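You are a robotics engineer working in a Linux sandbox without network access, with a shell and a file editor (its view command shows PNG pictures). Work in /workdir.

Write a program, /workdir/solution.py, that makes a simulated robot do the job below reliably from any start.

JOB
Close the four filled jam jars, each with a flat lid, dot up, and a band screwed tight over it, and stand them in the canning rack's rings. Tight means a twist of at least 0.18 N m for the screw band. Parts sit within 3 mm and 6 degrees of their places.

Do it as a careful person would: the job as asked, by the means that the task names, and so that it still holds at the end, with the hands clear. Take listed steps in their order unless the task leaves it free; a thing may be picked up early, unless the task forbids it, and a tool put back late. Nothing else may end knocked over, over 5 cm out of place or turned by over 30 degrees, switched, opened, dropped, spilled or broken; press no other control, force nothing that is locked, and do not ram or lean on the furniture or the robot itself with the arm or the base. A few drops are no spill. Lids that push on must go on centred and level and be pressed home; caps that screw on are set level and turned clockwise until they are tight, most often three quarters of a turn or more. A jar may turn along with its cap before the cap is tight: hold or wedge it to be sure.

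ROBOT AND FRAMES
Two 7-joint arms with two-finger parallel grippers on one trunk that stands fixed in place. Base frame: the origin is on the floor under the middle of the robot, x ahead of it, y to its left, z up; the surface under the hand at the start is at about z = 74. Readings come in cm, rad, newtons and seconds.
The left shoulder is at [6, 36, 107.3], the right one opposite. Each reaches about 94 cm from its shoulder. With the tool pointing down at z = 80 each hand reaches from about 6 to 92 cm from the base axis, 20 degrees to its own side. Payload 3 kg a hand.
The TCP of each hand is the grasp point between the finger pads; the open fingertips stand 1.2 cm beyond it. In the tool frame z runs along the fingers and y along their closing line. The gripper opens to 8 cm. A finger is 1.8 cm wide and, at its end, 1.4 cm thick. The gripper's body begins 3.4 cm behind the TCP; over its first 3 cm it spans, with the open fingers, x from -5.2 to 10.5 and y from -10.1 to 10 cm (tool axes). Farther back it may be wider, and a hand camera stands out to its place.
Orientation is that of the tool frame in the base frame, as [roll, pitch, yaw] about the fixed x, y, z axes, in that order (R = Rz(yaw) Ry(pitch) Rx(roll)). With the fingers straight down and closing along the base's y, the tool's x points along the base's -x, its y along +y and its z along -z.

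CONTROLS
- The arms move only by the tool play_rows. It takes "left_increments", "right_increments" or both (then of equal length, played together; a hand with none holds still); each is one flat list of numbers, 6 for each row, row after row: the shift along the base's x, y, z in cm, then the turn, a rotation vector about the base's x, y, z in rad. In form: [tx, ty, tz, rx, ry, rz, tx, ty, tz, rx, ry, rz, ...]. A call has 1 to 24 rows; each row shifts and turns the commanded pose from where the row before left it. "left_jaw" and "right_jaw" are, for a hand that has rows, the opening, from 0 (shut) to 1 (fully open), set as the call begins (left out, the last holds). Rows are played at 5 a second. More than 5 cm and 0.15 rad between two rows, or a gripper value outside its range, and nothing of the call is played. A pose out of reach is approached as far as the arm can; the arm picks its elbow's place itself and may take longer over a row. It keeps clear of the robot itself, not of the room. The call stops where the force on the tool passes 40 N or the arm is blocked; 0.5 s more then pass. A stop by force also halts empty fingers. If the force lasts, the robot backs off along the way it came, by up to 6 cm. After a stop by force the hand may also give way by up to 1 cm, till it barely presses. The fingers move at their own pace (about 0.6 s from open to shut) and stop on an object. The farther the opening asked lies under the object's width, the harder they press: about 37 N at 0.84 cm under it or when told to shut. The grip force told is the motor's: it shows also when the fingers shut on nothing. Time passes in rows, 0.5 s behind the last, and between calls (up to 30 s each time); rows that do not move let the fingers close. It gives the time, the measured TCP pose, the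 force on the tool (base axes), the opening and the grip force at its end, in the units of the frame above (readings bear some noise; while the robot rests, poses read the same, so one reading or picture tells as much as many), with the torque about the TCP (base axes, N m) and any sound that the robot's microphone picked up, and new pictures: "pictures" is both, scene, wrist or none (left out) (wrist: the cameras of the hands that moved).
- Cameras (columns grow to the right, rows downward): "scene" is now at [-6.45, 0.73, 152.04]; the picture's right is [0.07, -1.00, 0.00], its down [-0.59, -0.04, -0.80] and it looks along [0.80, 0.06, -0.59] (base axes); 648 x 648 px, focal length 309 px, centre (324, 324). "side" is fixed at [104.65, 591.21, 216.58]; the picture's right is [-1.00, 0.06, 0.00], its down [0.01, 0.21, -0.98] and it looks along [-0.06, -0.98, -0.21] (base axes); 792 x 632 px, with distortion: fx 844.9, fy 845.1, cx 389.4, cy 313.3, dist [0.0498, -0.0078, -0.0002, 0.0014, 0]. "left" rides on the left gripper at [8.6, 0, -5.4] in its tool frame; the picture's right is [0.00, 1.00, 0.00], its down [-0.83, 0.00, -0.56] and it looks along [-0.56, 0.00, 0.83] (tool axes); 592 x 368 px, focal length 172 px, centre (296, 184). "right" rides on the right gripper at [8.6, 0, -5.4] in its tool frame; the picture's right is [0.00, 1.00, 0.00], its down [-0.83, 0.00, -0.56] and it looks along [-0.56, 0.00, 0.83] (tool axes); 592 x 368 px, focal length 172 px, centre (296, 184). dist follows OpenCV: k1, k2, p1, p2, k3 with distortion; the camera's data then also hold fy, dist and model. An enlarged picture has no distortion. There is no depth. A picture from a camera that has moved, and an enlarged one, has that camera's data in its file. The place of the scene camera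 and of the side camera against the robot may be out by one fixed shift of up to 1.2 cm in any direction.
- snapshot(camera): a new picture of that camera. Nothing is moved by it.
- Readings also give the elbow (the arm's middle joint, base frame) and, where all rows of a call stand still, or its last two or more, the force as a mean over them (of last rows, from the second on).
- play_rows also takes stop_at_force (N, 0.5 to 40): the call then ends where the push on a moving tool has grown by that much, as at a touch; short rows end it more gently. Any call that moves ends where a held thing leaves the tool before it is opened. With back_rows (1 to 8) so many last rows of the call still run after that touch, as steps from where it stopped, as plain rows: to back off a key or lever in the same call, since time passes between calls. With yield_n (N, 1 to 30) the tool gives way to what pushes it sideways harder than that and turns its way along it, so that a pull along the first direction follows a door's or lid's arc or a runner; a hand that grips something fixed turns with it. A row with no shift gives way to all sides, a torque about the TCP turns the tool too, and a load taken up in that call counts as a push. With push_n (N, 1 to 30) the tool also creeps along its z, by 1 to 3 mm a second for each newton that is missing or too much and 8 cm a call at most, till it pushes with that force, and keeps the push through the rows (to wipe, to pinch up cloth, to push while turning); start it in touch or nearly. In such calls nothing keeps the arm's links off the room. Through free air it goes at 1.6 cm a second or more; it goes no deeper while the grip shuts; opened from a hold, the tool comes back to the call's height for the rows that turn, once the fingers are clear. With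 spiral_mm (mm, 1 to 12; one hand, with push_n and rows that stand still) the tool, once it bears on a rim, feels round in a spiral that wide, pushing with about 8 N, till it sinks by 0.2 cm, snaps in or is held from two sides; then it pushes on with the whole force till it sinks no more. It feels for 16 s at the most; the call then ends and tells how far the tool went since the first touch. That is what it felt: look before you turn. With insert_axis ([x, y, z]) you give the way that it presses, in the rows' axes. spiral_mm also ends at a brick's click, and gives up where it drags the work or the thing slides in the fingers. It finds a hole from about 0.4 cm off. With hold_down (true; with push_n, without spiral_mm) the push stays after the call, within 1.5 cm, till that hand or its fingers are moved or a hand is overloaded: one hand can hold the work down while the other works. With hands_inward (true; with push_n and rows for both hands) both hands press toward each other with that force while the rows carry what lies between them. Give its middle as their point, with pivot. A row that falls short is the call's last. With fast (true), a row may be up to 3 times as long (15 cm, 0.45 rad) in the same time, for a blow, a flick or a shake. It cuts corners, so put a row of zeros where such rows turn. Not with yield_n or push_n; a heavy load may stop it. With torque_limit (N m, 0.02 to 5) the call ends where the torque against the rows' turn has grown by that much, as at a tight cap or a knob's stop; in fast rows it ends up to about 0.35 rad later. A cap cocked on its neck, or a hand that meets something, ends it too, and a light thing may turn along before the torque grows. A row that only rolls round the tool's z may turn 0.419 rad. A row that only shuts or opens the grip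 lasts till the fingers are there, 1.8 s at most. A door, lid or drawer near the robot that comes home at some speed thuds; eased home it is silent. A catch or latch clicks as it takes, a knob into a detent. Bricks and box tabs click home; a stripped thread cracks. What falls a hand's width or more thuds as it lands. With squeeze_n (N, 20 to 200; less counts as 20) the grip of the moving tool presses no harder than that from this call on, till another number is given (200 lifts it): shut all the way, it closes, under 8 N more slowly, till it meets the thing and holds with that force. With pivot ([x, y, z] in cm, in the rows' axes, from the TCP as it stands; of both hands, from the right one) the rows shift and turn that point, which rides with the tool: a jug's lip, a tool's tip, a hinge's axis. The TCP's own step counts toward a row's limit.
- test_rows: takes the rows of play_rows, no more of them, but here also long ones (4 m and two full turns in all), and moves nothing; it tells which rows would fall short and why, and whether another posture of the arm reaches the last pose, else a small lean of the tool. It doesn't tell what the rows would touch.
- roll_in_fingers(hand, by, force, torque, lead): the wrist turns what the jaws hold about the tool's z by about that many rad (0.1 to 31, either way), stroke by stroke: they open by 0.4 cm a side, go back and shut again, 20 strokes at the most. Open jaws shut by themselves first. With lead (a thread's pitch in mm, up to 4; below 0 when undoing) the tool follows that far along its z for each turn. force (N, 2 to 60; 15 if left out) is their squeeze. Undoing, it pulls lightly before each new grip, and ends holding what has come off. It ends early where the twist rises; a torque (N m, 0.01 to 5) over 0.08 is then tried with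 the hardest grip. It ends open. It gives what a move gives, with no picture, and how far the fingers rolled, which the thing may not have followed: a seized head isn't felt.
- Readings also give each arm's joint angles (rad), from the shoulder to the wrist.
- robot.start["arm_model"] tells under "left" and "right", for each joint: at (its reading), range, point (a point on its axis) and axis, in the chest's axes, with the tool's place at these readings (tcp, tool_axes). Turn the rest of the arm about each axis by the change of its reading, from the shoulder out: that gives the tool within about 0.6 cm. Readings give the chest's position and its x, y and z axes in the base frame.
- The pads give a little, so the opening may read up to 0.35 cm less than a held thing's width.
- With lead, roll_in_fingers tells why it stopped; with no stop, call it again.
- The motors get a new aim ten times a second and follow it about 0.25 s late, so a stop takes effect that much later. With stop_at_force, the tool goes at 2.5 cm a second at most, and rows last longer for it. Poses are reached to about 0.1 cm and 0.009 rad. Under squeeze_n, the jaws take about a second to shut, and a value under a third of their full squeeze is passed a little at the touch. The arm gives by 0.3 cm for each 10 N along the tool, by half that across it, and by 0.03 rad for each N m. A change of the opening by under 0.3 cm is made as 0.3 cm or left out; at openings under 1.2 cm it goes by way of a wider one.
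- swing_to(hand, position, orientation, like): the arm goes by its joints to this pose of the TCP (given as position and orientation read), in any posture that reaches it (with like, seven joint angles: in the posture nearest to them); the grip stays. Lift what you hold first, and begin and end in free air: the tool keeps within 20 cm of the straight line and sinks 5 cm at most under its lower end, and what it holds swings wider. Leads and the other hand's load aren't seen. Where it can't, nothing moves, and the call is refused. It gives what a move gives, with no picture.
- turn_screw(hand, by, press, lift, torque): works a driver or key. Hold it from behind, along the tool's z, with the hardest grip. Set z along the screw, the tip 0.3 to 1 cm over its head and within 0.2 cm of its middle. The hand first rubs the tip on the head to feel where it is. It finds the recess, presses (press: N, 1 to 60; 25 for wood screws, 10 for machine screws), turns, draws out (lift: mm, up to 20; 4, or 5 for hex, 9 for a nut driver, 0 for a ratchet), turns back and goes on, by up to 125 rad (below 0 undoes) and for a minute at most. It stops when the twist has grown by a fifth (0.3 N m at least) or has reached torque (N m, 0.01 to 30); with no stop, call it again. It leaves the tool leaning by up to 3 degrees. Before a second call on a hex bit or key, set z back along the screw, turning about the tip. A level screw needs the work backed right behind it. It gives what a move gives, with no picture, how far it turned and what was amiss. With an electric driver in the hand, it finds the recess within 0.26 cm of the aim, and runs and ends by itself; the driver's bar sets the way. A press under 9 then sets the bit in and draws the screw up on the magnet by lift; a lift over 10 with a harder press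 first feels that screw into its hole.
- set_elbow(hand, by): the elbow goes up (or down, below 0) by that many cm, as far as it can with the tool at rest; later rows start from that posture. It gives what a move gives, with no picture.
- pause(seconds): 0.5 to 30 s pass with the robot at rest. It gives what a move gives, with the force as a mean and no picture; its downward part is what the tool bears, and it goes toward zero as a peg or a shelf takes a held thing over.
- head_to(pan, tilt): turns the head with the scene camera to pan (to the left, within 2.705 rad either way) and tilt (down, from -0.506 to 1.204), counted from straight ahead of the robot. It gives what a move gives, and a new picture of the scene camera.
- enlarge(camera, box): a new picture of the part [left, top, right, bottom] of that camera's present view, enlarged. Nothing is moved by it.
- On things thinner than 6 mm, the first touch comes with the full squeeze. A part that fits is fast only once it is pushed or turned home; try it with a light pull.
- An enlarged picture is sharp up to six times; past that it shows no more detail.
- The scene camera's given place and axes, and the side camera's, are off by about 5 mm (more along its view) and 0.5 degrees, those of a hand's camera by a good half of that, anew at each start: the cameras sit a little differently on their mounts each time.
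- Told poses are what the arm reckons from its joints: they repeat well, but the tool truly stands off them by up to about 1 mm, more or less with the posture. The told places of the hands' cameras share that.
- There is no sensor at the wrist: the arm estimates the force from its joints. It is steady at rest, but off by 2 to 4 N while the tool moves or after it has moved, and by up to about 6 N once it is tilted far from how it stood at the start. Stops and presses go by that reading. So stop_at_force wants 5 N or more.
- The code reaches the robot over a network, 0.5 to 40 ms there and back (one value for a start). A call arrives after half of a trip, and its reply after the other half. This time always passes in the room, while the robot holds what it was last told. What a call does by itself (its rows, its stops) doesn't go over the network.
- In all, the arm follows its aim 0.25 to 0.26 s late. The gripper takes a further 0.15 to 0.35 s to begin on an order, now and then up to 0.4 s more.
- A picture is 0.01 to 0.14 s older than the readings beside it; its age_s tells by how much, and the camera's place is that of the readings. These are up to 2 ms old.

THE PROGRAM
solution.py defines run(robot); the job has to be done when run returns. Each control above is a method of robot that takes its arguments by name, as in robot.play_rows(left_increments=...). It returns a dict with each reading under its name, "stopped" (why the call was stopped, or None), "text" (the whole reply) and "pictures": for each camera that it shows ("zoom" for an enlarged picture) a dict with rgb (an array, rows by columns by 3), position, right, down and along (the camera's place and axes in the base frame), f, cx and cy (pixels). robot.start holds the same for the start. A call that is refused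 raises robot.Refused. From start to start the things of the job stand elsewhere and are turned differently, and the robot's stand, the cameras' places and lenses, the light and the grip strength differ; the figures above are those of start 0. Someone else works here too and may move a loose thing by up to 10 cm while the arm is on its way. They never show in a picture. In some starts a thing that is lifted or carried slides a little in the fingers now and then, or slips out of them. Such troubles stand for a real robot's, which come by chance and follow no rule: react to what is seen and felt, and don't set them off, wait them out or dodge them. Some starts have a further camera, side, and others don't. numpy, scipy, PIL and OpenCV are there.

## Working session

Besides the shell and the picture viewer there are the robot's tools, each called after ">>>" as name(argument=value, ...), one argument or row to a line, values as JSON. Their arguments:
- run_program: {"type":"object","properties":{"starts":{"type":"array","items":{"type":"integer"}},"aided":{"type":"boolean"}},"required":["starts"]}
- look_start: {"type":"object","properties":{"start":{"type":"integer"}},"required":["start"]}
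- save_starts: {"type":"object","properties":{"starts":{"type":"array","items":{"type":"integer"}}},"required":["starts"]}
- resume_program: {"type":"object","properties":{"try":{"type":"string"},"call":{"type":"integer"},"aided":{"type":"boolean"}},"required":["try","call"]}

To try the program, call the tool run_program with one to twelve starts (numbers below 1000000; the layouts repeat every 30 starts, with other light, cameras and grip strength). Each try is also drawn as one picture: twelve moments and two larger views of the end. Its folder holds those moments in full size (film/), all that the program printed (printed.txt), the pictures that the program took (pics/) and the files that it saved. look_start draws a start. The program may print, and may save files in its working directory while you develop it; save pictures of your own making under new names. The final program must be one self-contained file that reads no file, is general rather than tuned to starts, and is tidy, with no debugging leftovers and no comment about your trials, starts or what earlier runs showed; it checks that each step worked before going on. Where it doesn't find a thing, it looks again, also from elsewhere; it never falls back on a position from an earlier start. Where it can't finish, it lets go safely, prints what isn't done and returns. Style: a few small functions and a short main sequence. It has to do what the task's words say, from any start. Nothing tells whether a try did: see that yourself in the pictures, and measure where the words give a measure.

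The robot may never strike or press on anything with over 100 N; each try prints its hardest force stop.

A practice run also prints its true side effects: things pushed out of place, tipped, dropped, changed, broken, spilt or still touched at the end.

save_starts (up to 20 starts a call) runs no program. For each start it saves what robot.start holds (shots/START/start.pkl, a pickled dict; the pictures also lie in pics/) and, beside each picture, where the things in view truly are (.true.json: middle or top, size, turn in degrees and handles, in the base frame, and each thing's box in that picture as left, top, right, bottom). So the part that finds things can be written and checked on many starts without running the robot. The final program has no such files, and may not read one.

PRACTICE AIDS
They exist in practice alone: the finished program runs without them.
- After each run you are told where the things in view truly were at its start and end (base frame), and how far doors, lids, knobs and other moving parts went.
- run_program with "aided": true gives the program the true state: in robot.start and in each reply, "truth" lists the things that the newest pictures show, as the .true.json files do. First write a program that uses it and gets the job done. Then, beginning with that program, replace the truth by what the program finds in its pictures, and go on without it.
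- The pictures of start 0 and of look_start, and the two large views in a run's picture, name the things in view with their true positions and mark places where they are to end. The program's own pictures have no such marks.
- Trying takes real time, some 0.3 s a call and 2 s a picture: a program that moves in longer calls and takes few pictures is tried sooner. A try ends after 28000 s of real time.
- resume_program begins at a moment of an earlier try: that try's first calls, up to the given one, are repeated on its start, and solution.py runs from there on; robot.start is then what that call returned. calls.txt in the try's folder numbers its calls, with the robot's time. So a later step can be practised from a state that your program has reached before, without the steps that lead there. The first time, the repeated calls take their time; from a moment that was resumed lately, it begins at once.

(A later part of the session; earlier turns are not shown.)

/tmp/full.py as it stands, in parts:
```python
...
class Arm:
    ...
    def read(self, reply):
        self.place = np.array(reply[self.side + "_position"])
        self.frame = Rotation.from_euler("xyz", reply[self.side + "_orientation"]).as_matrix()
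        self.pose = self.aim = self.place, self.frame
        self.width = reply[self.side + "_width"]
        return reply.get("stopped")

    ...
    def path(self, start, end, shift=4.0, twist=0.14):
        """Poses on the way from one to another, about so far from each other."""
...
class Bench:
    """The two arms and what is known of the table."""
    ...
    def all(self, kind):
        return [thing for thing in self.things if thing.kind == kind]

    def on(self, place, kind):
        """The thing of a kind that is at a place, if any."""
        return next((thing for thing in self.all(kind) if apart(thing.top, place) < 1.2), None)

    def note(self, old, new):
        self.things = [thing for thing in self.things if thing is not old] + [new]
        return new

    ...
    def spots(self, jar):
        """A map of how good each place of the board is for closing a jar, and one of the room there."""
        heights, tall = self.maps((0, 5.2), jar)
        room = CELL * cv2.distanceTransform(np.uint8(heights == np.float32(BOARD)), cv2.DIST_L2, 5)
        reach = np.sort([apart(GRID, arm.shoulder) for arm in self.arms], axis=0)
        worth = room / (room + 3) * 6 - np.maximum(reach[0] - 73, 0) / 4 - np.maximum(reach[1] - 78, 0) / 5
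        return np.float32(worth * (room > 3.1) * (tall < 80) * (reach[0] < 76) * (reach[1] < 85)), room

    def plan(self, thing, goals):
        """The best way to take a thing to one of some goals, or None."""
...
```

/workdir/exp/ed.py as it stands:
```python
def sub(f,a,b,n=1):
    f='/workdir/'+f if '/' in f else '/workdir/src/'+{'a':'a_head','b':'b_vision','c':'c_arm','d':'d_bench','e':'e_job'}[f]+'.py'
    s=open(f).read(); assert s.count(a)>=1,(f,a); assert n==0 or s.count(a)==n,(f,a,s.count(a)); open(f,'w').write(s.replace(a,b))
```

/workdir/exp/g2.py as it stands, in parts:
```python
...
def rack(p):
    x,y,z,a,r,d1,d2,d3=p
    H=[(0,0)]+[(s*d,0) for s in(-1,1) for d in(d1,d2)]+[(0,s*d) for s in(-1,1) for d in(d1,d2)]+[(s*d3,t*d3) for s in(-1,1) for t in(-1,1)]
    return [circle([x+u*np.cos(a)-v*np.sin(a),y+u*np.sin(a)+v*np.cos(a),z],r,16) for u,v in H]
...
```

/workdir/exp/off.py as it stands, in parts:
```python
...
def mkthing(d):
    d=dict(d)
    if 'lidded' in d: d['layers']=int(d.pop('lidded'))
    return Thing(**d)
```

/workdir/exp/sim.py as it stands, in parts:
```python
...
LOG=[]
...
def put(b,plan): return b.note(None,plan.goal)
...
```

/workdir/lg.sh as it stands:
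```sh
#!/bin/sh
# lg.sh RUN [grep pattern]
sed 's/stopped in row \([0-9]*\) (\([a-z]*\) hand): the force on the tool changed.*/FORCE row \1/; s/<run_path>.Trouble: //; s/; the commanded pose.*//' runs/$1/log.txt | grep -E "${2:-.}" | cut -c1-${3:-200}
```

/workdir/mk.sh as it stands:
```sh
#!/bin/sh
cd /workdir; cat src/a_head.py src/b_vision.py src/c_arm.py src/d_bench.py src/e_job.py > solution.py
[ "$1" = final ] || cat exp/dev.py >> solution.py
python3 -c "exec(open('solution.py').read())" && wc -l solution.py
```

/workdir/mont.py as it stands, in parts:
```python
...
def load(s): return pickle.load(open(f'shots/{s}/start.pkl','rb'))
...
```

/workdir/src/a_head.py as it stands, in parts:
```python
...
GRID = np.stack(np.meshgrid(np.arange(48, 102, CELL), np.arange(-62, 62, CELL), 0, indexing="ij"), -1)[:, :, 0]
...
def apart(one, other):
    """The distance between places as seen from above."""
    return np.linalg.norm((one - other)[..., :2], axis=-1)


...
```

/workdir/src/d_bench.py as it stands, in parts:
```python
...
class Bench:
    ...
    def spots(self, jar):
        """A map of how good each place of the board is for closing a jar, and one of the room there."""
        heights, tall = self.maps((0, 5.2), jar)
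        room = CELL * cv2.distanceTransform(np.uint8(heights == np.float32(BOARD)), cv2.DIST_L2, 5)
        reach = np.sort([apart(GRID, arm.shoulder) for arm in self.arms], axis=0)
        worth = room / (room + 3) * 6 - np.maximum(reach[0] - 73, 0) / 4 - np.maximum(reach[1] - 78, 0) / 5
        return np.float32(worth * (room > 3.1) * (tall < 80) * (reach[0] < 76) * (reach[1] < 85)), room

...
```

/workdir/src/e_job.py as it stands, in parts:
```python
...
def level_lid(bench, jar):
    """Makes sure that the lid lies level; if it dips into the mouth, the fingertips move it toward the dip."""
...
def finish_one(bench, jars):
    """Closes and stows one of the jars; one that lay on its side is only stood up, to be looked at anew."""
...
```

>>> run_program(
  starts=[43,14,8],
  aided=true,
)

```text
start 43: the program ran to its end; ended at 155 s after 79 calls; force stops 0; side effects: none; picture: runs/032_start43/film.png
truly, at the start (base frame, cm): canning rack middle [75.2, 2.0, 77.2], turned -90.0 degrees; filled jam jar middle [54.6, 14.4, 76.6], turned -94.0 degrees; flat jar lid middle [82.0, -14.5, 76.7], turned -90.0 degrees; filled jam jar middle [65.3, 28.6, 78.2], turned 99.0 degrees; flat jar lid middle [82.0, -22.5, 76.7], turned -90.0 degrees; filled jam jar middle [58.2, -0.8, 77.9], turned -123.0 degrees; flat jar lid middle [74.0, -14.5, 76.7], turned -90.0 degrees; filled jam jar middle [73.2, 36.5, 78.2], turned 17.0 degrees; flat jar lid middle [74.0, -22.5, 76.7], turned -90.0 degrees; screw band middle [85.8, -34.8, 75.2], turned 64.0 degrees; screw band middle [59.5, -10.6, 75.5], turned -80.0 degrees; screw band middle [59.2, -21.4, 75.4], turned 109.0 degrees; screw band middle [67.9, -33.9, 75.5], turned -179.0 degrees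; canning board middle [73.0, 2.0, 74.4], turned -90.0 degrees; lid stand middle [78.0, -18.5, 75.6], turned -90.0 degrees
truly, at the end (base frame, cm): canning rack middle [75.2, 2.0, 77.2], turned -90.0 degrees; filled jam jar middle [54.6, 14.4, 76.6], turned -94.0 degrees; flat jar lid middle [82.0, -14.5, 76.7], turned -90.0 degrees; filled jam jar middle [65.3, 28.6, 78.2], turned 99.0 degrees; flat jar lid middle [82.0, -22.5, 76.7], turned -90.0 degrees; filled jam jar middle [65.7, 14.4, 78.2], turned 166.0 degrees; flat jar lid middle [74.0, -14.5, 76.7], turned -90.0 degrees; filled jam jar middle [73.2, 36.5, 78.2], turned 17.0 degrees; flat jar lid middle [74.0, -22.5, 76.7], turned -90.0 degrees; screw band middle [85.8, -34.8, 75.2], turned 64.0 degrees; screw band middle [59.5, -10.6, 75.5], turned -80.0 degrees; screw band middle [59.2, -21.4, 75.4], turned 109.0 degrees; screw band middle [67.9, -33.9, 75.5], turned -179.0 degrees; canning board middle [73.0, 2.0, 74.4], turned -90.0 degrees; lid stand middle [78.0, -18.5, 75.6], turned -90.0 degrees; canning leaflet middle [101.1, -3.5, 87.3], turned -90.0 degrees

start 14: the program ran to its end; ended at 144 s after 73 calls; force stops 0; side effects: none; picture: runs/032_start14/film.png
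truly, at the start (base frame, cm): canning rack middle [75.2, 7.0, 77.2], turned -90.0 degrees; filled jam jar middle [58.1, 4.3, 77.9], turned 147.0 degrees; flat jar lid middle [82.0, -9.5, 76.7], turned -90.0 degrees; filled jam jar middle [78.7, 27.4, 78.2], turned 123.0 degrees; flat jar lid middle [82.0, -17.5, 76.7], turned -90.0 degrees; filled jam jar middle [58.0, 14.1, 77.9], turned -138.0 degrees; flat jar lid middle [74.0, -9.5, 76.7], turned -90.0 degrees; filled jam jar middle [74.3, 40.9, 78.2], turned -30.0 degrees; flat jar lid middle [74.0, -17.5, 76.7], turned -90.0 degrees; screw band middle [87.2, -25.1, 75.3], turned -54.0 degrees; screw band middle [65.9, -8.8, 75.5], turned -173.0 degrees; screw band middle [64.5, -16.8, 75.5], turned -90.0 degrees; screw band middle [63.7, -27.7, 75.5], turned 122.0 degrees; lid stand middle [78.0, -13.5, 75.6], turned -90.0 degrees; canning board middle [73.0, 7.0, 74.4], turned -90.0 degrees
truly, at the end (base frame, cm): canning rack middle [75.2, 7.0, 77.2], turned -90.0 degrees; filled jam jar middle [58.1, 4.3, 77.9], turned 147.0 degrees; flat jar lid middle [82.0, -9.5, 76.7], turned -90.0 degrees; filled jam jar middle [64.1, -1.8, 78.2], turned 83.0 degrees; flat jar lid middle [82.0, -17.5, 76.7], turned -90.0 degrees; filled jam jar middle [58.0, 14.1, 77.9], turned -138.0 degrees; flat jar lid middle [74.0, -9.5, 76.7], turned -90.0 degrees; filled jam jar middle [74.3, 40.9, 78.2], turned -30.0 degrees; flat jar lid middle [74.0, -17.5, 76.7], turned -90.0 degrees; screw band middle [87.2, -25.1, 75.3], turned -54.0 degrees; screw band middle [65.9, -8.8, 75.5], turned -173.0 degrees; screw band middle [64.5, -16.8, 75.5], turned -90.0 degrees; screw band middle [63.7, -27.7, 75.5], turned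 122.0 degrees; canning board middle [73.0, 7.0, 74.4], turned -90.0 degrees; lid stand middle [78.0, -13.5, 75.6], turned -90.0 degrees; canning leaflet middle [100.6, 15.7, 87.3], turned -93.0 degrees

start 8: the program ran to its end; ended at 151 s after 74 calls; force stops 0; side effects: none; picture: runs/032_start8/film.png
truly, at the start (base frame, cm): canning rack middle [75.1, 0.7, 77.2], turned -85.0 degrees; filled jam jar middle [85.0, 19.8, 78.2], turned 11.0 degrees; flat jar lid middle [82.4, -14.5, 76.7], turned -89.0 degrees; filled jam jar middle [87.6, 34.1, 77.9], turned -117.0 degrees; flat jar lid middle [82.5, -22.5, 76.7], turned -89.0 degrees; filled jam jar middle [63.7, 19.3, 78.2], turned -52.0 degrees; flat jar lid middle [74.4, -14.6, 76.7], turned -89.0 degrees; filled jam jar middle [70.3, 34.9, 78.2], turned 44.0 degrees; flat jar lid middle [74.5, -22.6, 76.7], turned -89.0 degrees; screw band middle [85.0, -30.1, 75.5], turned 128.0 degrees; screw band middle [58.9, 5.1, 75.3], turned 20.0 degrees; screw band middle [61.0, -30.8, 75.5], turned -17.0 degrees; screw band middle [60.2, -17.3, 75.5], turned 91.0 degrees; canning board middle [73.2, 1.8, 74.4], turned -89.0 degrees; lid stand middle [78.5, -18.6, 75.6], turned -89.0 degrees
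truly, at the end (base frame, cm): canning rack middle [75.1, 0.7, 77.2], turned -85.0 degrees; filled jam jar middle [65.4, -10.6, 78.2], turned 41.0 degrees; flat jar lid middle [82.4, -14.5, 76.7], turned -89.0 degrees; filled jam jar middle [87.6, 34.1, 77.9], turned -117.0 degrees; flat jar lid middle [82.5, -22.5, 76.7], turned -89.0 degrees; filled jam jar middle [63.7, 19.3, 78.2], turned -52.0 degrees; flat jar lid middle [74.4, -14.6, 76.7], turned -89.0 degrees; filled jam jar middle [70.3, 34.9, 78.2], turned 44.0 degrees; flat jar lid middle [74.5, -22.6, 76.7], turned -89.0 degrees; screw band middle [85.0, -30.1, 75.5], turned 128.0 degrees; screw band middle [58.9, 5.1, 75.3], turned 20.0 degrees; screw band middle [61.0, -30.8, 75.5], turned -17.0 degrees; screw band middle [60.2, -17.3, 75.5], turned 91.0 degrees; lid stand middle [78.5, -18.6, 75.6], turned -89.0 degrees; canning board middle [73.2, 1.8, 74.4], turned -89.0 degrees; canning leaflet middle [100.8, 2.6, 87.3], turned -86.0 degrees
```

```bash
cd /workdir && cp /tmp/full.py solution.py; ./lg.sh 032_start43 . 200 | sed -n 4,40p
```

```text
[52 t93] PICK jar[57.15, -0.86, 81.32] t16.2 m0.61 right lean 0 to [65.5  14.25 81.6 ] score 13.7
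[54 t118]    seen jar[57.21, -0.69, 81.13] t17.0 m0.68 d [ 0.06  0.16 -0.19]  | err [0.01, 0.11, -0.02] t17
[57 t120]    seen jar[57.18, -0.7, 81.15] t17.1 m0.72 d [-0.03 -0.01  0.02]  | err [-0.02, 0.09, -0.0] t17
[68 t138]   drawn in [63.9  -0.52 80.57] jar[63.9, -0.6, 82.79] t0.1 m0.70
[68 t138]   held left w 5.28 lean 0 at [63.9  -0.52 80.57] miss [6.07 0.19 1.53]
[71 t142]    seen jar[65.53, 14.57, 89.15] t1.3 m0.59 d [0.07 0.24 0.04]  | err [-0.13, -0.07, 0.05] t1
[75 t151]   felt True [65.66 14.16 79.35] sank 1.41 F [-2.5, 0.1, 0.9]
[76 t151]    seen jar[65.6, 14.32, 81.64] t0.2 m0.58 d [-0.02 -0.02  0.03]  | err [-0.11, -0.07, 0.04] t0
[79 t155]    seen jar[65.6, 14.3, 81.6] t0.5 m0.70 d [0.1  0.05 0.  ]  | err [-0.1, -0.12, 0.0] t0
[79 t155] END real 166 cpu 28
```

```bash
cd /workdir && grep -A2 'LETGO.*held thing' runs/026_start3/log.txt | cut -c1-520; grep 'PICK lid' runs/026_start3/log.txt | cut -c1-150; grep -A3 'LETGO.*held thing' runs/030_start19/log.txt | cut -c1-520; grep 'PICK lid' runs/030_start19/log.txt | cut -c1-150; grep -H -E 'TROUBLE' runs/0*/log.txt | sed 's/.*TROUBLE //; s/row [0-9]*/row/; s/left\|right/X/g' | cut -c1-90 | sort | uniq -c | sort -rn
```

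```text
[91 t180] LETGO right [72.29  1.91 89.58] 2.29 <run_path>.Trouble: the right arm was stopped: stopped in row 5 (right hand): the held thing left th
[116 t227] SURVEY rack [75.26  2.06 75.5 ] 0.59 jar[65.61, 14.3, 81.67] t1.5 m0.68; jar[70.58, 34.01, 81.62] t1.3 m0.61; jar[86.08, 28.91, 81.67] t1.4 m0.56; jar[59.35, 25.93, 74.35] t159.0 m0.45; lid[74.08, -14.42, 76.89] t3.3 m0.31; lid[74.07, -22.44, 76.9] t0.9 m0.31; lid[82.09, -22.46, 76.88] t1.8 m0.31; band[60.48, -8.61, 76.65] t0.0 m0.52; band[65.06, -29.83, 76.58] t0.0 m0.46; band[84.58, -32.99, 76.65] t0.0 m0.45; band[64.37, -21.7, 76.38] t0.0 m0.40
[119 t227] PICK lid[74.08, -14.42, 76.89] t3.3 m0.31 right lean 0 to [65.61 14.3  81.88] score 9.9
[79 t162] PICK lid[82.09, -14.46, 76.9] t1.3 m0.33 right lean 9 to [65.5  14.25 81.88] score 9.3
[119 t227] PICK lid[74.08, -14.42, 76.89] t3.3 m0.31 right lean 0 to [65.61 14.3  81.88] score 9.9
[459 t835] LETGO right [ 77.26 -10.69  89.89] 2.65 <run_path>.Trouble: the right arm was stopped: stopped in row 4 (right hand): the held thing left th
[484 t882] SURVEY rack [72.13 11.52 75.5 ] 0.58 jar**[76.74, 7.36, 82.35] t0.0 m2.00; jar**[76.48, 16.03, 82.33] t0.0 m2.00; jar[65.64, -8.54, 81.59] t1.4 m0.69; jar[94.23, 42.17, 76.82] t89.2 m0.66; lid[73.94, -12.38, 76.96] t1.3 m0.34; lid[78.42, -10.83, 75.74] t0.4 m0.33; band[77.06, -24.09, 76.16] t0.0 m0.48; band[63.84, -18.3, 76.44] t0.0 m0.41
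[486 t882] PICK lid[78.42, -10.83, 75.74] t0.4 m0.33 right lean 0 to [65.64 -8.54 81.88] score 8.8
[488 t916]    seen lid[78.45, -10.82, 75.73] t0.3 m0.90 d [ 0.03  0.   -0.02]  | err [0.05, -0.02, -0.05] t0
[80 t159] PICK lid[81.83, -4.41, 76.95] t0.2 m0.36 right lean 17 to [ 66.5  -10.5   81.88] score 8.2
[267 t485] PICK lid[73.86, -4.38, 76.97] t0.9 m0.35 right lean 0 to [65.5  -2.25 81.88] score 9.8
[446 t814] PICK lid[81.99, -12.36, 76.94] t3.4 m0.34 right lean 9 to [65.5  -8.5  81.88] score 9.4
[486 t882] PICK lid[78.42, -10.83, 75.74] t0.4 m0.33 right lean 0 to [65.64 -8.54 81.88] score 8.8
[730 t1352] PICK lid[74.0, -12.36, 76.94] t1.2 m0.33 right lean 0 to [ 66.12 -13.44  81.88] score 9.9
     20 a jar is not where it was
     12 a band is not where it was
     12 a band did not come to rest at its height
      9 the X arm was stopped: stopped in row (X hand): the held thing X the tool; the commanded p
      8 no jar can be stood on a free spot
      7 there is no lid to be had
      5 a jar did not come to rest at its height
      4 there is no room to grip a jar
      4 the X arm fell short
      2 there is no room to grip a band
      2 the fingers missed their grip
      2 the fingers missed a jar
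      2 the X arm was stopped: stopped in row (X hand): the force on the tool changed by as much a
      2 a lid does not sit X
      2 a jar does not sit X
      1 a band does not sit X
```

```bash
cd /workdir && tail -3 runs/026_start3/log.txt | cut -c1-200; ls runs/026_start3 runs/026_start3/pics | head -80 | tr '\n' ' '; grep -l 'there is no lid' runs/*/log.txt; cat runs/026_start3/printed.txt | cut -c1-600 | head
```

```text
[1048 t2111] TEST E free 0.03 0 z -0.33 w 5.23
[1061 t2136]   screw False turned 4.39 [67.18 13.22 81.76] w 5.23 F [5.7, -8.3, 26.6] Tz 0.15
[1063 t2138] TEST F free 0.04 0 z -0.54 w 5.23
runs/026_start3: calls.txt film film.png locs.pkl log.txt pics printed.txt solution.py survey1.pkl survey2.pkl survey3.pkl  runs/026_start3/pics: 000_left.json 000_left.png 000_right.json 000_right.png 000_scene.json 000_scene.png 007_zoom.json 007_zoom.png 011_zoom.json 011_zoom.png 013_zoom.json 013_zoom.png 019_zoom.json 019_zoom.png 023_zoom.json 023_zoom.png 025_zoom.json 025_zoom.png 033_zoom.json 033_zoom.png 035_zoom.json 035_zoom.png 038_zoom.json 038_zoom.png 040_zoom.json 040_zoom.png 048_zoom.json 048_zoom.png 050_zoom.json 050_zoom.png 053_zoom.json 053_zoom.png 055_zoom.json 055_zoom.png 066_zoom.json 066_zoom.png 070_zoom.json 070_zoom.png 079_zoom.json 079_zoom.png 088_zoom.json 088_zoom.png 098_zoom.json 098_zoom.png 1000_left.json 1000_left.png 1003_left.json 1003_left.png 1006_left.json 1006_left.png 1014_left.json 1014_left.png 1017_left.json 1017_left.png 101_zoom.json 101_zoom.png 1029_left.json 1029_left.png 1032_left.json 1032_left.png 1040_left.json 1040_left.png 1043_left.json 1043_left.png 1050_left.json 1050_left.png runs/018_start16/log.txt
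runs/018_start3/log.txt
```

```bash
cd /workdir && cat exp/sv.py; grep -c . runs/018_start3/log.txt; grep -E 'SURVEY|TROUBLE|PICK lid' runs/018_start3/log.txt | cut -c1-330 | head -14;  ls runs/026_start3/pics | grep -E '^(09[0-9]|1[01][0-9])_' | tr '\n' ' '
```

```text
exec(open('exp/off.py').read())
def getsurvey(run,n):
    S=pickle.load(open(f'runs/{run}/survey{n}.pkl','rb'))
    fs=[f for f in sorted(glob.glob(f'runs/{run}/pics/*zoom.png'),key=lambda f:int(os.path.basename(f).split('_')[0])) if json.load(open(f[:-3]+'json'))['position'][2]>107 and json.load(open(f[:-3]+'json'))['f']<262]
    fs=fs[6*(n-1):6*n]; arms=[types.SimpleNamespace(mount=m,green=g) for m,g in S['arms']]
    return [mkview(f,arms[k//3]) for k,f in enumerate(fs)],[mkthing(t) for t in S['things']],S['ground']
def desc(t): return f"{t.kind}{'*'*getattr(t,'layers',0)}{np.round(t.top,1).tolist()} t{np.degrees(t.tilt):.0f} m{t.match:.2f}"
if __name__=='__main__':
    V,T,G=getsurvey(sys.argv[1],int(sys.argv[2])); print([v.f[-14:] for v in V])
    if len(sys.argv)>3: T=find_parts(V,G); print('; '.join(map(desc,T)))
    sheet([draw(v,[t for t in T if t.kind!='ring']) for v in V],3,scale=.9)
362
[48 t93] SURVEY rack [75.2   2.05 75.5 ] 0.6 jar[79.06, 19.04, 81.69] t0.4 m0.66; jar[70.53, 34.04, 81.65] t2.2 m0.60; jar[86.05, 28.97, 81.67] t2.9 m0.59; jar[56.9, 25.47, 81.17] t17.5 m0.45; lid[82.05, -14.44, 76.94] t1.3 m0.35; lid[82.04, -22.45, 76.95] t0.5 m0.34; lid[74.04, -14.44, 76.96] t2.2 m0.34; lid[74.03, -22.44, 76.9
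[79 t149] PICK lid[82.05, -14.44, 76.94] t1.3 m0.35 right lean 9 to [65.5  14.25 81.88] score 9.3
[213 t383] SURVEY rack [75.27  2.05 75.5 ] 0.6 jar**[79.65, 6.52, 82.41] t0.0 m2.00; jar[70.6, 34.02, 81.62] t2.6 m0.61; jar[86.11, 28.95, 81.69] t2.0 m0.54; jar[56.97, 25.49, 81.12] t17.0 m0.47; lid[74.08, -14.46, 76.95] t2.2 m0.34; lid[82.08, -22.48, 76.94] t1.1 m0.34; lid[74.06, -22.46, 76.96] t1.9 m0.33; band[65.19, -29.81, 
[243 t444] PICK lid[74.08, -14.46, 76.95] t2.2 m0.34 right lean 0 to [ 65.75 -11.    81.88] score 9.8
[371 t674] SURVEY rack [75.31  2.06 75.5 ] 0.45 jar**[79.73, -2.23, 82.38] t0.0 m2.00; jar**[79.63, 6.53, 82.41] t0.0 m2.00; jar[70.61, 34.04, 81.66] t2.3 m0.60; jar[56.96, 25.51, 81.16] t17.3 m0.47; lid[82.12, -22.46, 76.95] t0.9 m0.35; lid[74.11, -22.45, 76.97] t1.9 m0.34; band[84.66, -32.93, 76.74] t0.0 m0.48; band[65.19, -29
[398 t731] PICK lid[82.12, -22.46, 76.95] t0.9 m0.35 right lean 0 to [ 65.75 -10.5   81.88] score 9.9
[524 t953] SURVEY rack [75.36  2.1  75.5 ] 0.41 jar**[70.94, 6.52, 82.35] t0.0 m2.00; jar**[79.78, -2.22, 82.33] t0.0 m2.00; jar**[79.71, 6.57, 82.36] t0.0 m2.00; jar[57.01, 25.52, 81.15] t17.4 m0.48; lid[74.15, -22.43, 76.95] t1.0 m0.33; lid[75.35, 2.02, 75.69] t1.1 m0.25; band[65.3, -29.85, 76.61] t0.0 m0.45
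[551 t1015] PICK lid[74.15, -22.43, 76.95] t1.0 m0.33 right lean 0 to [ 65.75 -10.5   81.88] score 10.0
[593 t1086] TROUBLE a band did not come to rest at its height
[625 t1146] SURVEY rack [75.36  2.07 75.5 ] 0.39 jar**[70.93, 6.54, 82.34] t0.0 m2.00; jar**[79.7, 6.55, 82.39] t0.0 m2.00; jar**[79.76, -2.23, 82.39] t0.0 m2.00; jar*[66.17, -10.54, 81.6] t0.0 m1.00; band[65.1, -30.04, 76.41] t0.0 m0.46
[646 t1209] TROUBLE a band did not come to rest at its height
[678 t1270] SURVEY rack [75.37  2.07 75.5 ] 0.38 jar**[70.94, 6.54, 82.35] t0.0 m2.00; jar**[79.7, 6.56, 82.41] t0.0 m2.00; jar**[79.76, -2.22, 82.4] t0.0 m2.00; jar*[66.07, -10.56, 81.61] t0.0 m1.00; lid[75.31, 2.08, 75.6] t4.7 m0.23; band[65.08, -29.63, 76.59] t0.0 m0.47
[691 t1307] TROUBLE the right arm was stopped: stopped in row 3 (right hand): the held thing left the tool; the commanded pose is 
[716 t1352] SURVEY rack [75.33  2.09 75.5 ] 0.41 jar**[70.94, 6.53, 82.34] t0.0 m2.00; jar**[79.77, -2.24, 82.35] t0.0 m2.00; jar**[79.69, 6.58, 82.4] t0.0 m2.00; jar*[66.05, -10.56, 81.62] t0.0 m1.00; band[65.41, -24.41, 76.39] t0.0 m0.43
098_zoom.json 098_zoom.png 101_zoom.json 101_zoom.png 117_zoom.json 117_zoom.png 
```

```bash
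cd /workdir && cp solution.py /tmp/full.py && cat > solution.py <<'EOF'
def run(robot):
    robot.pause(seconds=2)
    robot.snapshot(camera="right")
EOF
```

```text
(no output)
```

>>> resume_program(
  try="026_start3",
  call=92,
  aided=true,
)

```text
start 3: the program ran to its end; ended at 185 s after 2 calls; force stops 0; side effects: none; picture: runs/033_start3/film.png
truly, at the start (base frame, cm): canning rack middle [75.2, 2.0, 77.2], turned -90.0 degrees; filled jam jar middle [58.0, 25.5, 77.8], turned 102.0 degrees; flat jar lid middle [82.0, -14.5, 76.7], turned -90.0 degrees; filled jam jar middle [86.2, 28.9, 78.2], turned -81.0 degrees; flat jar lid middle [82.0, -22.5, 76.7], turned -90.0 degrees; filled jam jar middle [79.1, 19.0, 78.2], turned 27.0 degrees; flat jar lid middle [74.0, -14.5, 76.7], turned -90.0 degrees; filled jam jar middle [70.7, 34.0, 78.2], turned -100.0 degrees; flat jar lid middle [74.0, -22.5, 76.7], turned -90.0 degrees; screw band middle [84.5, -32.8, 75.4], turned -159.0 degrees; screw band middle [60.5, -8.7, 75.5], turned -23.0 degrees; screw band middle [64.5, -21.8, 75.5], turned -90.0 degrees; screw band middle [65.1, -30.0, 75.5], turned 94.0 degrees; canning board middle [73.0, 2.0, 74.4], turned -90.0 degrees; lid stand middle [78.0, -18.5, 75.6], turned -90.0 degrees
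truly, at the end (base frame, cm): canning rack middle [75.2, 2.0, 77.2], turned -90.0 degrees; filled jam jar middle [58.0, 25.5, 77.8], turned 102.0 degrees; flat jar lid middle [71.1, -2.4, 75.8], turned -98.0 degrees; filled jam jar middle [86.2, 28.9, 78.2], turned -81.0 degrees; flat jar lid middle [82.0, -22.5, 76.7], turned -90.0 degrees; filled jam jar middle [65.6, 14.3, 78.2], turned 17.0 degrees; flat jar lid middle [74.0, -14.5, 76.7], turned -90.0 degrees; filled jam jar middle [70.7, 34.0, 78.2], turned -100.0 degrees; flat jar lid middle [74.0, -22.5, 76.7], turned -90.0 degrees; screw band middle [84.5, -32.8, 75.4], turned -159.0 degrees; screw band middle [60.5, -8.7, 75.5], turned -23.0 degrees; screw band middle [64.5, -21.8, 75.5], turned -90.0 degrees; screw band middle [65.1, -30.0, 75.5], turned 94.0 degrees; canning board middle [73.0, 2.0, 74.4], turned -90.0 degrees; lid stand middle [78.0, -18.5, 75.6], turned -90.0 degrees; canning leaflet middle [101.3, 1.9, 87.3], turned -96.0 degrees
```

```bash
cd /workdir && cp /tmp/full.py solution.py; ls runs/033_start3/pics; python3 - <<'EOF'
import json,glob,cv2,numpy as np
for f in glob.glob('runs/033_start3/pics/*right*.json'): print(f,open(f).read()[:900])
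a=cv2.imread('runs/026_start3/pics/098_zoom.png'); b=cv2.imread('runs/026_start3/pics/101_zoom.png'); print(a.shape,b.shape)
c=cv2.imread(sorted(glob.glob('runs/033_start3/pics/*right.png'))[-1]); c=cv2.resize(c,None,fx=2,fy=2,interpolation=cv2.INTER_CUBIC)
cv2.imwrite('v/a.png',c)
EOF
```

```text
113_right.json
113_right.png
runs/033_start3/pics/113_right.json {"position": [77.71, -3.51, 96.25], "right": [-0.7144, -0.6997, 0.0022], "down": [-0.6304, 0.6451, 0.432], "along": [-0.3037, 0.3072, -0.9019], "f": 171.5, "cx": 296.0, "cy": 184.0, "age_s": 0.029}
(368, 592, 3) (368, 592, 3)
```

View /workdir/v/a.png

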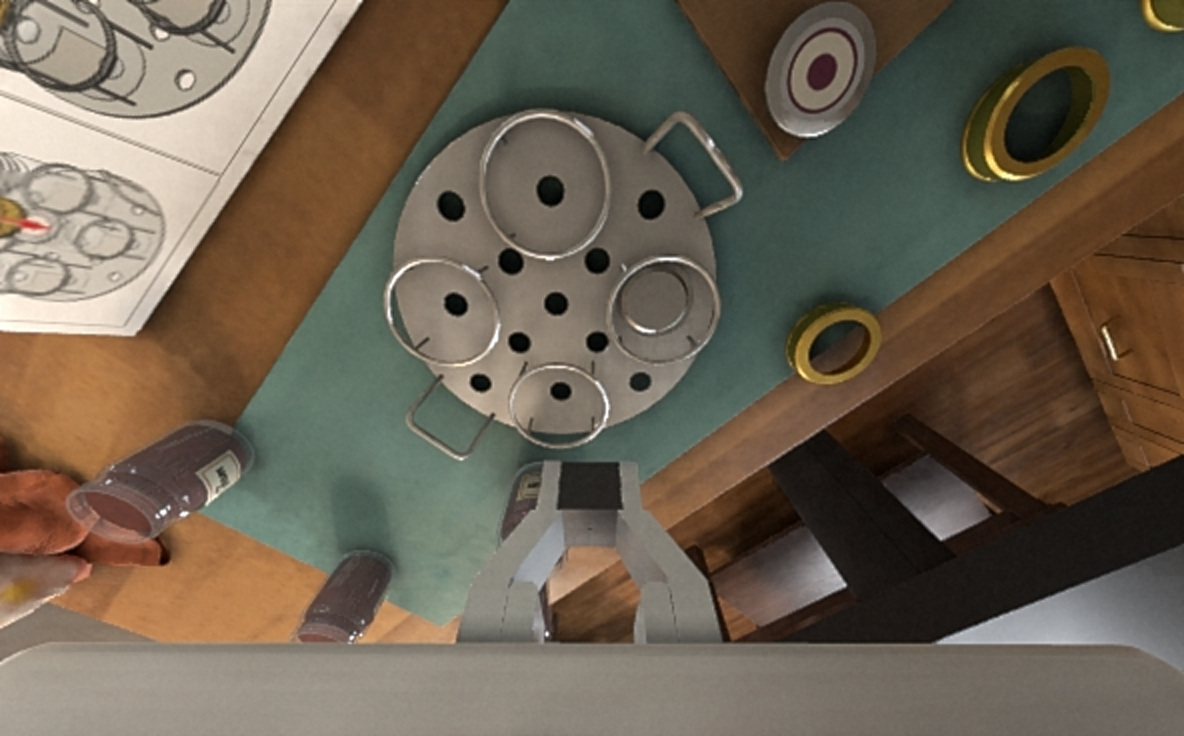

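```bash
cd /workdir && cat exp/off.py | head -30; cat > exp/t26.py <<'EOF'
exec(open('exp/off.py').read())
import re
for d in sorted(glob.glob('runs/03[01]_*')):
    out=[]
    for n in range(1,12):
        if not os.path.exists(f'{d}/survey{n}.pkl'): break
        S=pickle.load(open(f'{d}/survey{n}.pkl','rb')); T=[mkthing(t) for t in S['things']]
        b=Bench.__new__(Bench); b.arms=[types.SimpleNamespace(shoulder=np.array([6,36*s,107.3])) for s in (1,-1)]
        b.ground=S['ground']; b.things=T[:-1]; b.rack=T[-1]
        jars=[j for j in b.all('jar') if not b.on(j.top,'ring')]
        if not jars or any(j.layers for j in jars): continue
        jar=max(jars,key=lambda j:j.top[1])
        w,room=b.spots(jar); right=GRID[...,1]<b.rack.top[1]-6
        r=np.unravel_index((w*right).argmax(),w.shape); l=np.unravel_index((w*~right).argmax(),w.shape)
        out.append(f"R{w[r]:.1f}/{room[r]:.1f}@{GRID[r][0]-b.rack.top[0]:.0f},{GRID[r][1]-b.rack.top[1]:.0f} L{w[l]:.1f}")
    print(d[9:],round(b.rack.top[1]),' | '.join(out[:5]))
EOF
python3 exp/t26.py
```

```text
# offline helpers
import json,glob,time,sys,types
exec(open('src/a_head.py').read()); exec(open('src/b_vision.py').read())
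np.set_printoptions(precision=3,suppress=True,linewidth=200)
def loadshot(f):
    c={k:(np.array(v) if isinstance(v,list) else v) for k,v in json.load(open(f[:-3]+'json')).items()}; c['rgb']=cv2.imread(f)[...,::-1].copy(); return c
def mkarm(): return types.SimpleNamespace(mount=np.zeros(6),green=None)
def mkview(f,arm):
    s=loadshot(f); v=View(s,arm); v.rgb=s['rgb']; v.f=f; return v
def draw(v,things,scale=1):
    im=cv2.resize(v.rgb,None,fx=scale,fy=scale)[...,::-1].copy()
    for t in things:
        eye=(v.origin-t.top)@t.frame
        P,N,S=map(np.vstack,zip(*edges_of(t,eye))); uv=v.pixels(t.at(P)); 
        d=np.tanh(((v.tints(t.at(P-.12*N)[None])-v.tints(t.at(P+.12*N)[None]))[0]*S).sum(1))
        for (x,y),c in zip((uv+.5)*scale-.5,d):
            if abs(x)<5000 and abs(y)<5000: cv2.circle(im,(int(x*16),int(y*16)),16,(0,255,0) if c>.5 else (0,255,255) if c>.15 else (0,0,255),-1,cv2.LINE_AA,4)
        x,y=v.pixels(t.top)*scale
        if abs(x)<5000 and abs(y)<5000: cv2.putText(im,f'{t.kind}{t.match:.2f}',(int(x),int(y)),0,.45,(255,255,255))
    return im
def sheet(ims,cols,out='v/a.png',scale=1):
    ims=[cv2.resize(i,None,fx=scale,fy=scale,interpolation=cv2.INTER_AREA) for i in ims]
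    ims=ims+[0*ims[0]]*(-len(ims)%cols)
    cv2.imwrite(out,np.vstack([np.hstack(ims[i:i+cols]) for i in range(0,len(ims),cols)]))
import os,pickle
def calib(arm,rack,vs):
    arm.mount=np.zeros(6)
    for gap,k in((.4,1),(.15,.5),(.05,.2)):
        m=matcher(rack,vs,gap); ch=climb(m,k*np.array([.3,.3,0,0,0,.02,.2,.2,.2,.006,.006,.006]),30,180)
        rack=shifted(rack,ch); arm.mount=arm.mount+ch[6:]Traceback (most recent call last):
  File "/workdir/exp/t26.py", line 8, in <module>
    b=Bench.__new__(Bench); b.arms=[types.SimpleNamespace(shoulder=np.array([6,36*s,107.3])) for s in (1,-1)]
      ^^^^^
NameError: name 'Bench' is not defined
```

```bash
cd /workdir && sed -i "1a exec(open('src/c_arm.py').read()); exec(open('src/d_bench.py').read())" exp/t26.py && python3 exp/t26.py; cat exp/sim.py
```

```text
start11 12 R3.7/4.8@-11,-9 L3.3 | R4.1/6.2@-9,-13 L3.3 | R4.1/6.3@-9,-13 L3.3 | R4.1/6.3@-9,-13 L3.3
start14 7 R3.6/4.5@-11,-9 L3.3 | R4.1/6.5@-9,-13 L3.3 | R4.1/6.2@-10,-21 L3.3 | R4.1/6.2@-10,-21 L3.7
start16 7 R3.8/5.2@-8,-13 L3.4 | R3.8/5.3@-8,-13 L3.4 | R4.1/6.2@-10,-13 L3.3 | R4.1/6.2@-10,-13 L3.3 | R3.2/5.5@-10,-21 L3.2
start18 8 R3.9/5.7@-7,-13 L-0.0 | R3.9/5.6@-7,-13 L3.2 | R4.1/6.5@-9,-14 L3.3 | R4.1/6.6@-8,-14 L3.3
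start19 12 R3.7/4.8@-6,-23 L2.8 | R4.1/6.2@-7,-14 L2.8 | R4.1/6.2@-7,-21 L2.8 | R3.7/4.9@-8,-12 L2.8 | R4.1/6.2@-7,-26 L2.7
start2 1 R3.4/4.0@-11,-8 L4.1 | R3.5/4.2@-11,-8 L4.1 | R4.1/6.3@-9,-13 L4.2 | R4.1/6.3@-9,-13 L4.2
start20 12 R4.0/5.9@-10,-12 L3.3 | R4.0/5.9@-10,-12 L3.4 | R4.1/6.2@-9,-13 L3.3 | R4.1/6.2@-9,-13 L3.3 | R4.1/6.2@-9,-13 L3.3
start25 4 R4.1/6.4@-9,-13 L3.6 | R4.1/6.3@-9,-13 L3.9 | R4.1/6.5@-9,-13 L3.9 | R4.1/6.4@-9,-13 L3.9 | R4.1/6.2@-9,-17 L3.9
start27 -3 R3.5/4.2@-12,-7 L4.3 | R3.9/5.7@-10,-12 L4.3 | R3.9/5.6@-10,-11 L4.3 | R3.9/5.6@-10,-11 L3.5 | R3.9/5.8@-10,-12 L4.3
start3 2 R3.7/5.1@-9,-16 L4.0 | R4.1/6.3@-9,-13 L4.0 | R4.1/6.2@-10,-13 L4.0 | R4.1/6.3@-9,-13 L4.0
start7 -3 R3.7/5.0@-9,-11 L4.2 | R3.7/5.1@-9,-11 L4.2 | R3.8/5.2@-10,-11 L4.2 | R3.9/5.8@-10,-12 L4.2 | R3.9/5.7@-10,-11 L4.3
start9 12 R3.8/5.3@-10,-11 L3.3 | R3.8/5.3@-11,-11 L3.4 | R4.1/6.5@-10,-13 L3.4 | R4.1/6.3@-9,-13 L3.4
start12 12 R3.8/5.2@-9,-23 L3.2 | R4.1/6.3@-9,-13 L3.4 | R4.1/6.3@-9,-13 L3.4 | R4.1/6.3@-9,-13 L3.4 | R4.1/6.2@-9,-13 L3.3
start15 11 R4.0/6.0@-10,-12 L3.5 | R4.1/6.5@-10,-13 L3.4 | R4.1/6.4@-10,-13 L3.4 | R4.1/6.5@-10,-22 L3.5
start21 -8 R3.5/4.5@-11,-9 L3.9 | R3.5/4.2@-12,-8 L3.9 | R3.5/4.5@-12,-9 L3.9 | R3.5/4.2@-12,-8 L4.5
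start22 2 R3.8/5.3@-10,-11 L4.0 | R3.8/5.2@-10,-11 L4.0 | R4.1/6.2@-9,-13 L4.0 | R4.1/6.2@-9,-13 L4.0
start23 -8 R3.6/4.5@-11,-8 L3.9 | R3.6/4.5@-11,-8 L4.2 | R3.6/4.4@-11,-8 L4.5 | R3.6/4.5@-11,-8 L4.5 | R3.5/4.2@-11,-8 L4.5
start24 -8 R3.6/4.4@-12,-8 L3.8 | R3.6/4.5@-11,-8 L4.1 | R3.5/4.4@-11,-8 L4.2 | R3.6/4.5@-11,-8 L4.5
start29 2 R3.8/5.3@-9,-12 L3.8 | R4.1/6.2@-10,-13 L3.8 | R4.1/6.2@-10,-13 L4.0 | R4.1/6.2@-10,-13 L4.0
start4 7 R3.5/4.2@-10,-22 L3.7 | R4.1/6.2@-9,-13 L3.6 | R4.1/6.3@-9,-13 L3.7 | R4.1/6.3@-9,-13 L3.7
start43 2 R3.8/5.0@-8,-13 L4.0 | R3.8/5.0@-8,-13 L4.0 | R4.1/6.2@-9,-13 L4.0 | R2.9/5.0@-9,-21 L4.0 | R4.1/6.2@-9,-14 L4.0
start47 7 R3.6/4.5@-11,-8 L3.4 | R4.1/6.2@-10,-13 L3.5 | R4.1/6.2@-10,-13 L3.5 | R4.1/6.4@-10,-12 L3.5 | R4.1/6.2@-10,-13 L3.5
start50 12 R4.0/6.0@-10,-12 L3.2 | R4.0/5.9@-10,-12 L3.3 | R4.1/6.3@-9,-13 L3.4 | R4.1/6.3@-9,-13 L3.4 | R4.1/6.3@-9,-13 L3.4
start8 1 R3.9/5.5@-8,-13 L3.8 | R3.9/5.5@-8,-13 L3.8 | R4.1/6.2@-9,-14 L4.1 | R4.1/6.2@-9,-14 L4.1 | R4.1/6.2@-9,-14 L4.1
# dry run of the planner on all layouts, from the truth
import json,glob,time,sys,types,pickle,os
for f in 'a_head b_vision c_arm d_bench e_job'.split(): exec(open(f'src/{f}.py').read())
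np.set_printoptions(precision=1,suppress=True,linewidth=200)
def truth(n):
    T={}
    for f in sorted(glob.glob(f'shots/{n}/pics/*.true.json')):
        for t in json.load(open(f))['things']: T[(t['name'],tuple(t['centre']))]=t
    return list(T.values())
SURV={6:36,19:49,25:55,14:44,28:58}
def world(n):
    T=truth(n); st=pickle.load(open(f'shots/{n}/start.pkl','rb'))
    b=Bench(types.SimpleNamespace(start=st))
    rk=[t for t in T if 'rack' in t['name']][0]; bd=([t for t in T if 'board' in t['name']]+[dict(centre=np.array(rk['centre'])-[2.2,0,0],yaw=[t for t in T if 'jar lid' in t['name']][0]['yaw'])])[0]
    B=turn(np.radians(bd['yaw']+90)*UP); c=np.array(bd['centre']); loc=(GRID-c)@B; half=np.array([13.25,36])
    on=(abs(loc[...,:2])<half).all(-1)
    b.rack=Thing('rack',np.r_[rk['centre'][:2],PLATE],turn(np.radians(rk['yaw'])*UP))
    lids=np.array([t['centre'] for t in T if 'jar lid' in t['name']])
    plates=(apart(GRID,b.rack.top)<9.5)|(abs((GRID-lids.mean(0))@B)[...,:2]<6.3).all(-1)
    ramp=np.clip(1.8*(loc[...,0]-15.2),0,27)*(loc[...,1]>-20)*(loc[...,1]<19)
    b.ground=np.float32(np.where(on,BOARD+.6*plates,TABLE+ramp))
    if n in SURV: b.ground=pickle.load(open(f'runs/014_start{SURV[n]}/survey.pkl','rb'))[0]
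    for t in T:
        for kind,name,h in(('jar','jam jar',3.4),('lid','jar lid',.13),('band','band',.71)):
            if name in t['name']:
                p=np.array(t['centre']); l=(p-c)@B; k=np.argmax(abs(l[:2])-half); out=B[:,k]*np.sign(l[k]); a=np.radians(t['tilt'])
                axis=UP*np.cos(a)+out*np.sin(a); b.things.append(level(kind,p+h*axis,axis))
    b.things+=[level('ring',p) for p in b.rack.at(RINGS)]
    for a in b.arms: a.reaches=lambda *p:True
    return b
LOG=[]
def room(b,arm,pose,kind,*w):
    P=pose[0]+hand_points(PARTS[kind].width+1.4)@pose[1].T
    return sum(gaps(P,m)>.1 for m in b.maps(MARGINS,*w))
def pick(b,plan):
    lean=np.degrees(np.arccos(min(1,-plan.take[1][:,2]@plan.thing.axis)))*np.sign(plan.take[1][:,0]@plan.thing.axis+1e-6)
    r=room(b,plan.arm,plan.take,plan.thing.kind,plan.thing),room(b,plan.arm,plan.give,plan.thing.kind,plan.thing,plan.goal)
    sp=min(plan.arm.spare(*plan.take),plan.arm.spare(*plan.give))
    LOG.append(f"{plan.thing.kind[0]}{plan.arm.side[0].upper()}{lean:.0f}"+(f"!{r[0]}{r[1]}" if min(r)<2 else '')+(f"s{sp:.1f}" if sp<1.5 else '')+(f"@{plan.goal.top[0]:.0f},{plan.goal.top[1]:.0f}" if plan.thing.kind=='jar' and not plan.thing.lidded else ''))
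    b.things.remove(plan.thing); return plan
def put(b,plan): return b.note(None,plan.goal)
def tighten(b,jar): return jar
def one(n):
    b=world(n); LOG.clear(); t0=time.time()
    try:
        for k in range(4):
            finish_one(b,[j for j in b.all('jar') if not b.on(j.top,'ring')]); LOG.append('|')
    except Trouble as e: LOG.append('FAIL '+str(e)+' '+' '.join(f"{t.kind}{t.top}t{np.degrees(t.tilt):.0f}" for t in b.things if t.kind!='ring' and not b.on(t.top,'ring')))
    return f'{n} '+' '.join(LOG)+f' {time.time()-t0:.0f}s'
if __name__=='__main__':
    from multiprocessing import Pool
    with Pool(2) as p:
        for r in p.imap(one,[int(a) for a in sys.argv[1:]] or range(30)): print(r,flush=True)
```

```bash
cd /workdir && cat > /tmp/p.py <<'EOF'
exec(open('exp/ed.py').read())
sub('d','''        """A map of how good each place of the board is for closing a jar, and one of the room there."""
''','''        """A map of how good each place of the board is for closing a jar, and one of the room there.

        Places near the lids are better, for a lid that falls into the rack cannot be got out.
        """
''')
sub('d','''        return np.float32(worth * (room''','''        for lid in self.all("lid"):
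            worth += np.clip(3.5 - apart(GRID, lid.top) / 10, 0, 1.6) / len(self.all("lid"))
        return np.float32(worth * (room''')
s=open('exp/sim.py').read()
s=s.replace("not plan.thing.lidded","not plan.thing.layers").replace("def put(b,plan): return b.note(None,plan.goal)","def put(b,plan): return plan.goal\ndef level_lid(b,jar): return jar")
s=s.replace("""for k in range(4):
            finish_one(b,[j for j in b.all('jar') if not b.on(j.top,'ring')]); LOG.append('|')""","""while js:=[j for j in b.all('jar') if not b.on(j.top,'ring')]:
            finish_one(b,js); LOG.append('|')""").replace("a.reaches=lambda *p:True","a.reaches=lambda *p:True; a.park=lambda:0")
open('exp/sim.py','w').write(s)
EOF
python3 /tmp/p.py && ./mk.sh && nproc && time python3 exp/sim.py 2>&1 | cut -c1-250
```

```text
1156 solution.py
2
0 jL0@65,-14 lR17 bR0 jL0 | jL0@65,-14 lR0 bL0 jL0s1.5 | jL0@65,-14 lR9 bR9 jL0 | jL0@66,-1 lR0 bR0 jL0 | 7s
1 jL0@64,-7 lR9 bL17 jL9 | jL0@66,-11 lR9 bR0 jR-14 | jL0@66,-11 lR0 bR26 jR0 | jL0@66,-11 lR0 bR0 jR0 | 6s
2 jL9@64,-7 lR0 bR17 jL9 | jL0@63,-7 lR0 bR17 jR9 | jL0@65,-14 lR0 bR9 jR0 | jL0@65,-12 lR0 bR17 jR0 | 7s
3 jL0@66,-14 lR9 bR17 jL9 | jL9@66,-13 lR9 bR0 jR9 | jL0@66,-13 lR0 bR17 jR0 | jL0@66,-11 lR0 bR0 jR0 | 6s
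4 jL0@65,-15 lR17 bR17 jL0 | jR0@66,-12 lR9 bR0 jR17 | jL0@66,-12 lR0 bR0 jL0 | jL0@66,-6 lR0 bR0 jL0 | 9s
5 jL0@64,-16 lR0 bL9 jR9 | jR0@64,-16 lR0 bR0 jR0 | jL0@64,-16 lR0 bR9 jR0 | jL0@64,-16 lR0 bR0 jR0 | 7s
6 jL0@71,-4 lR34s0.7 bR17 jL9 | jL0@70,-3 lR9 bR0 jL34 | jL60@70,-8 | lR26 bR17 jL0 | jL0@70,-8 lR0 bR0 jL0 | 6s
7 jL0@66,-14 lR0 bR9 jR17 | jL0@65,-14 lR0 bR17 jR9 | jL0@66,-15 lR0 bR0 jR0 | jL0@66,-15 lR0 bR0 jR0 | 6s
8 jL17@67,-12 lR9 bL0 jL9 | jL0@67,-12 lR9 bL17 jR-14 | jL34@66,-12 lR0 bR9 jR0 | jL0@66,-12 lR0 bR0 jR0 | 7s
9 jL0@65,1 lR17 bL9 jL0 | jL0@65,1 lR0 bL17 jL9 | jL0@66,-12 lR9 bR34 jL0 | jL0@66,-1 lR0 bR0 jL0 | 6s
10 jL9@64,-16 lR0 bR9 jR9 | jL0@64,-16 lR0 bR0 jR0 | jR0@65,-18 lR0 bR9 jR0 | jL120@66,28 jL60@64,-16 | lR0 bR0 jL0 | 7s
11 jL0@67,-10 lR17 bR17 jL0 | jL0@66,-7 lR9 bR0 jL9 | jL0@66,-13 lR9 bR0 jL0 | jL0@66,-1 lR0 bR0 jL0 | 7s
12 jL0@66,-11 lR17 bR17 jL0 | jL0@66,-6 lR9 bR9 jL9 | jL9@66,-6 lR9 bR0 jL0 | jL0@66,-1 lR0 bR0 jL0 | 7s
13 jR0@67,-10 lR9 bR0 jL9 | jL0@66,-13 lR9 bR9 jR9 | jL60@66,-13 | lR0 bR17 jR0 | jL0@66,-11 lR0 bR0 jR0 | 6s
14 jL0@64,-2 lR17 bL17 jL0 | jL0@66,-6 lR9 bR0 jR17 | jL0@66,-6 lR0 bR26 jL0 | jL0@66,-6 lR0 bR0 jL0 | 7s
15 jL0@66,-1 lR17 bL17 jL0 | jL9@66,-13 lR0 bR0 jL9 | jL0@66,-12 lR9 bR0 jL0 | jL0@66,-2 lR0 bR0 jL0 | 6s
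16 jL9@72,-5 lR26 bR0 jL17 | jL0@71,-7 lR0 bR17 jR34 | jL60@71,-8 | lR17 bR9 jL0 | jL0@71,-6 lR0 bR0 jL0 | 6s
17 jL0@69,-1 lR26 bR17 jL17 | jL0@71,-8 lR0 bR0 jR34 | jL0@71,-8 lR17 bR0 jL0 | jL60@71,-6 | lR0 bR0 jL0 | 6s
18 jL9@72,-5 lR34 bL17 jL9 | jR0@72,-5 lR0 bR0 jR34 | jL0@71,-6 lR26 bR0 jL0 | jL0@71,-5 lR0 bR9 jL0 | 6s
19 jL0@66,-10 lR17 bR17 jL0 | jL0@65,-4 lR9 bR0 jL0 | jL0@65,-9 lR9 bR0 jL0 | jL132@66,43 jL60@65,-12 | lR9 bR0 jL0 | 7s
20 jL0@66,-0 lR17 bL0 jL0 | jL0@66,-0 lR0 bL17 jL9 | jL0@66,-13 lR9 bR0 jL0 | jL60@66,-1 | lR0 bR0 jL0 | 6s
21 jL17@64,-17 lR0 bR9 jR9 | jL0@64,-16 lR0 bR0 jR0 | jL9@64,-17 lR0 bR0 jR0 | jR0@64,-16 lR0 bR0 jR0 | 8s
22 jL17@65,-9 lR9 bR0 jL9 | jL0@67,-10 lR0 bL17 jR9 | jL0@66,-13 lR0 bR0 jR0 | jL34@66,-11 lR0 bR0 jR0 | 7s
23 jL9@64,-17 lR0 bR0 jR9 | jR0@64,-16 lR0 bR0 jR0 | jL34@64,-17 lR0 bR0 jR0 | jL0@64,-16 lR0 bR0 jR0 | 6s
24 jL0@64,-16 lR0 bL17 jR9 | jL0@64,-16 lR0 bR0 jR0 | jR0@64,-17 lR0 bR26 jR0 | jL0@64,-16 lR0 bR0 jR0 | 6s
25 jL0@66,-9 lR17 bL0 jL9 | jL0@66,-9 lR0 bR0 jR-14 | jL0@66,-12 lR9 bR0 jL0 | jR60@66,-9 | lR0 bR0 jR0 | 6s
26 jL0@64,-6 lR9 bR17 jL9 | jL9@66,-11 lR9 bR0 jR9 | jL0@66,-11 lR0 bR0 jR0 | jL0@66,-11 lR0 bR0 jR0 | 7s
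27 jL17@66,-14 lR0 bL17 jR17 | jL0@66,-15 lR0 bR0 jR9 | jR60@66,-15 | lR0 bR17 jR0 | jL120@66,28 jL60@66,-15 | lR0 bR0 jR0 | 8s
28 jL0@66,-12 lR9 bL0 jL9 | jL0@66,-12 lR9 bR0 jR9 | jL60@66,-12 | lR0 bR0 jR0 | jL120@66,31 jL60@66,-11 | lR0 bR0 jR0 | 6s
29 jL0@67,-10 lR9 bR0 jL9 | jL0@66,-13 lR9 bR9 jR9 | jL9@66,-13 lR0 bR9 jR0 | jL0@66,-11 lR0 bR0 jR0 | 6s
real	1m41.585s
user	2m53.192s
sys	0m4.542s
```

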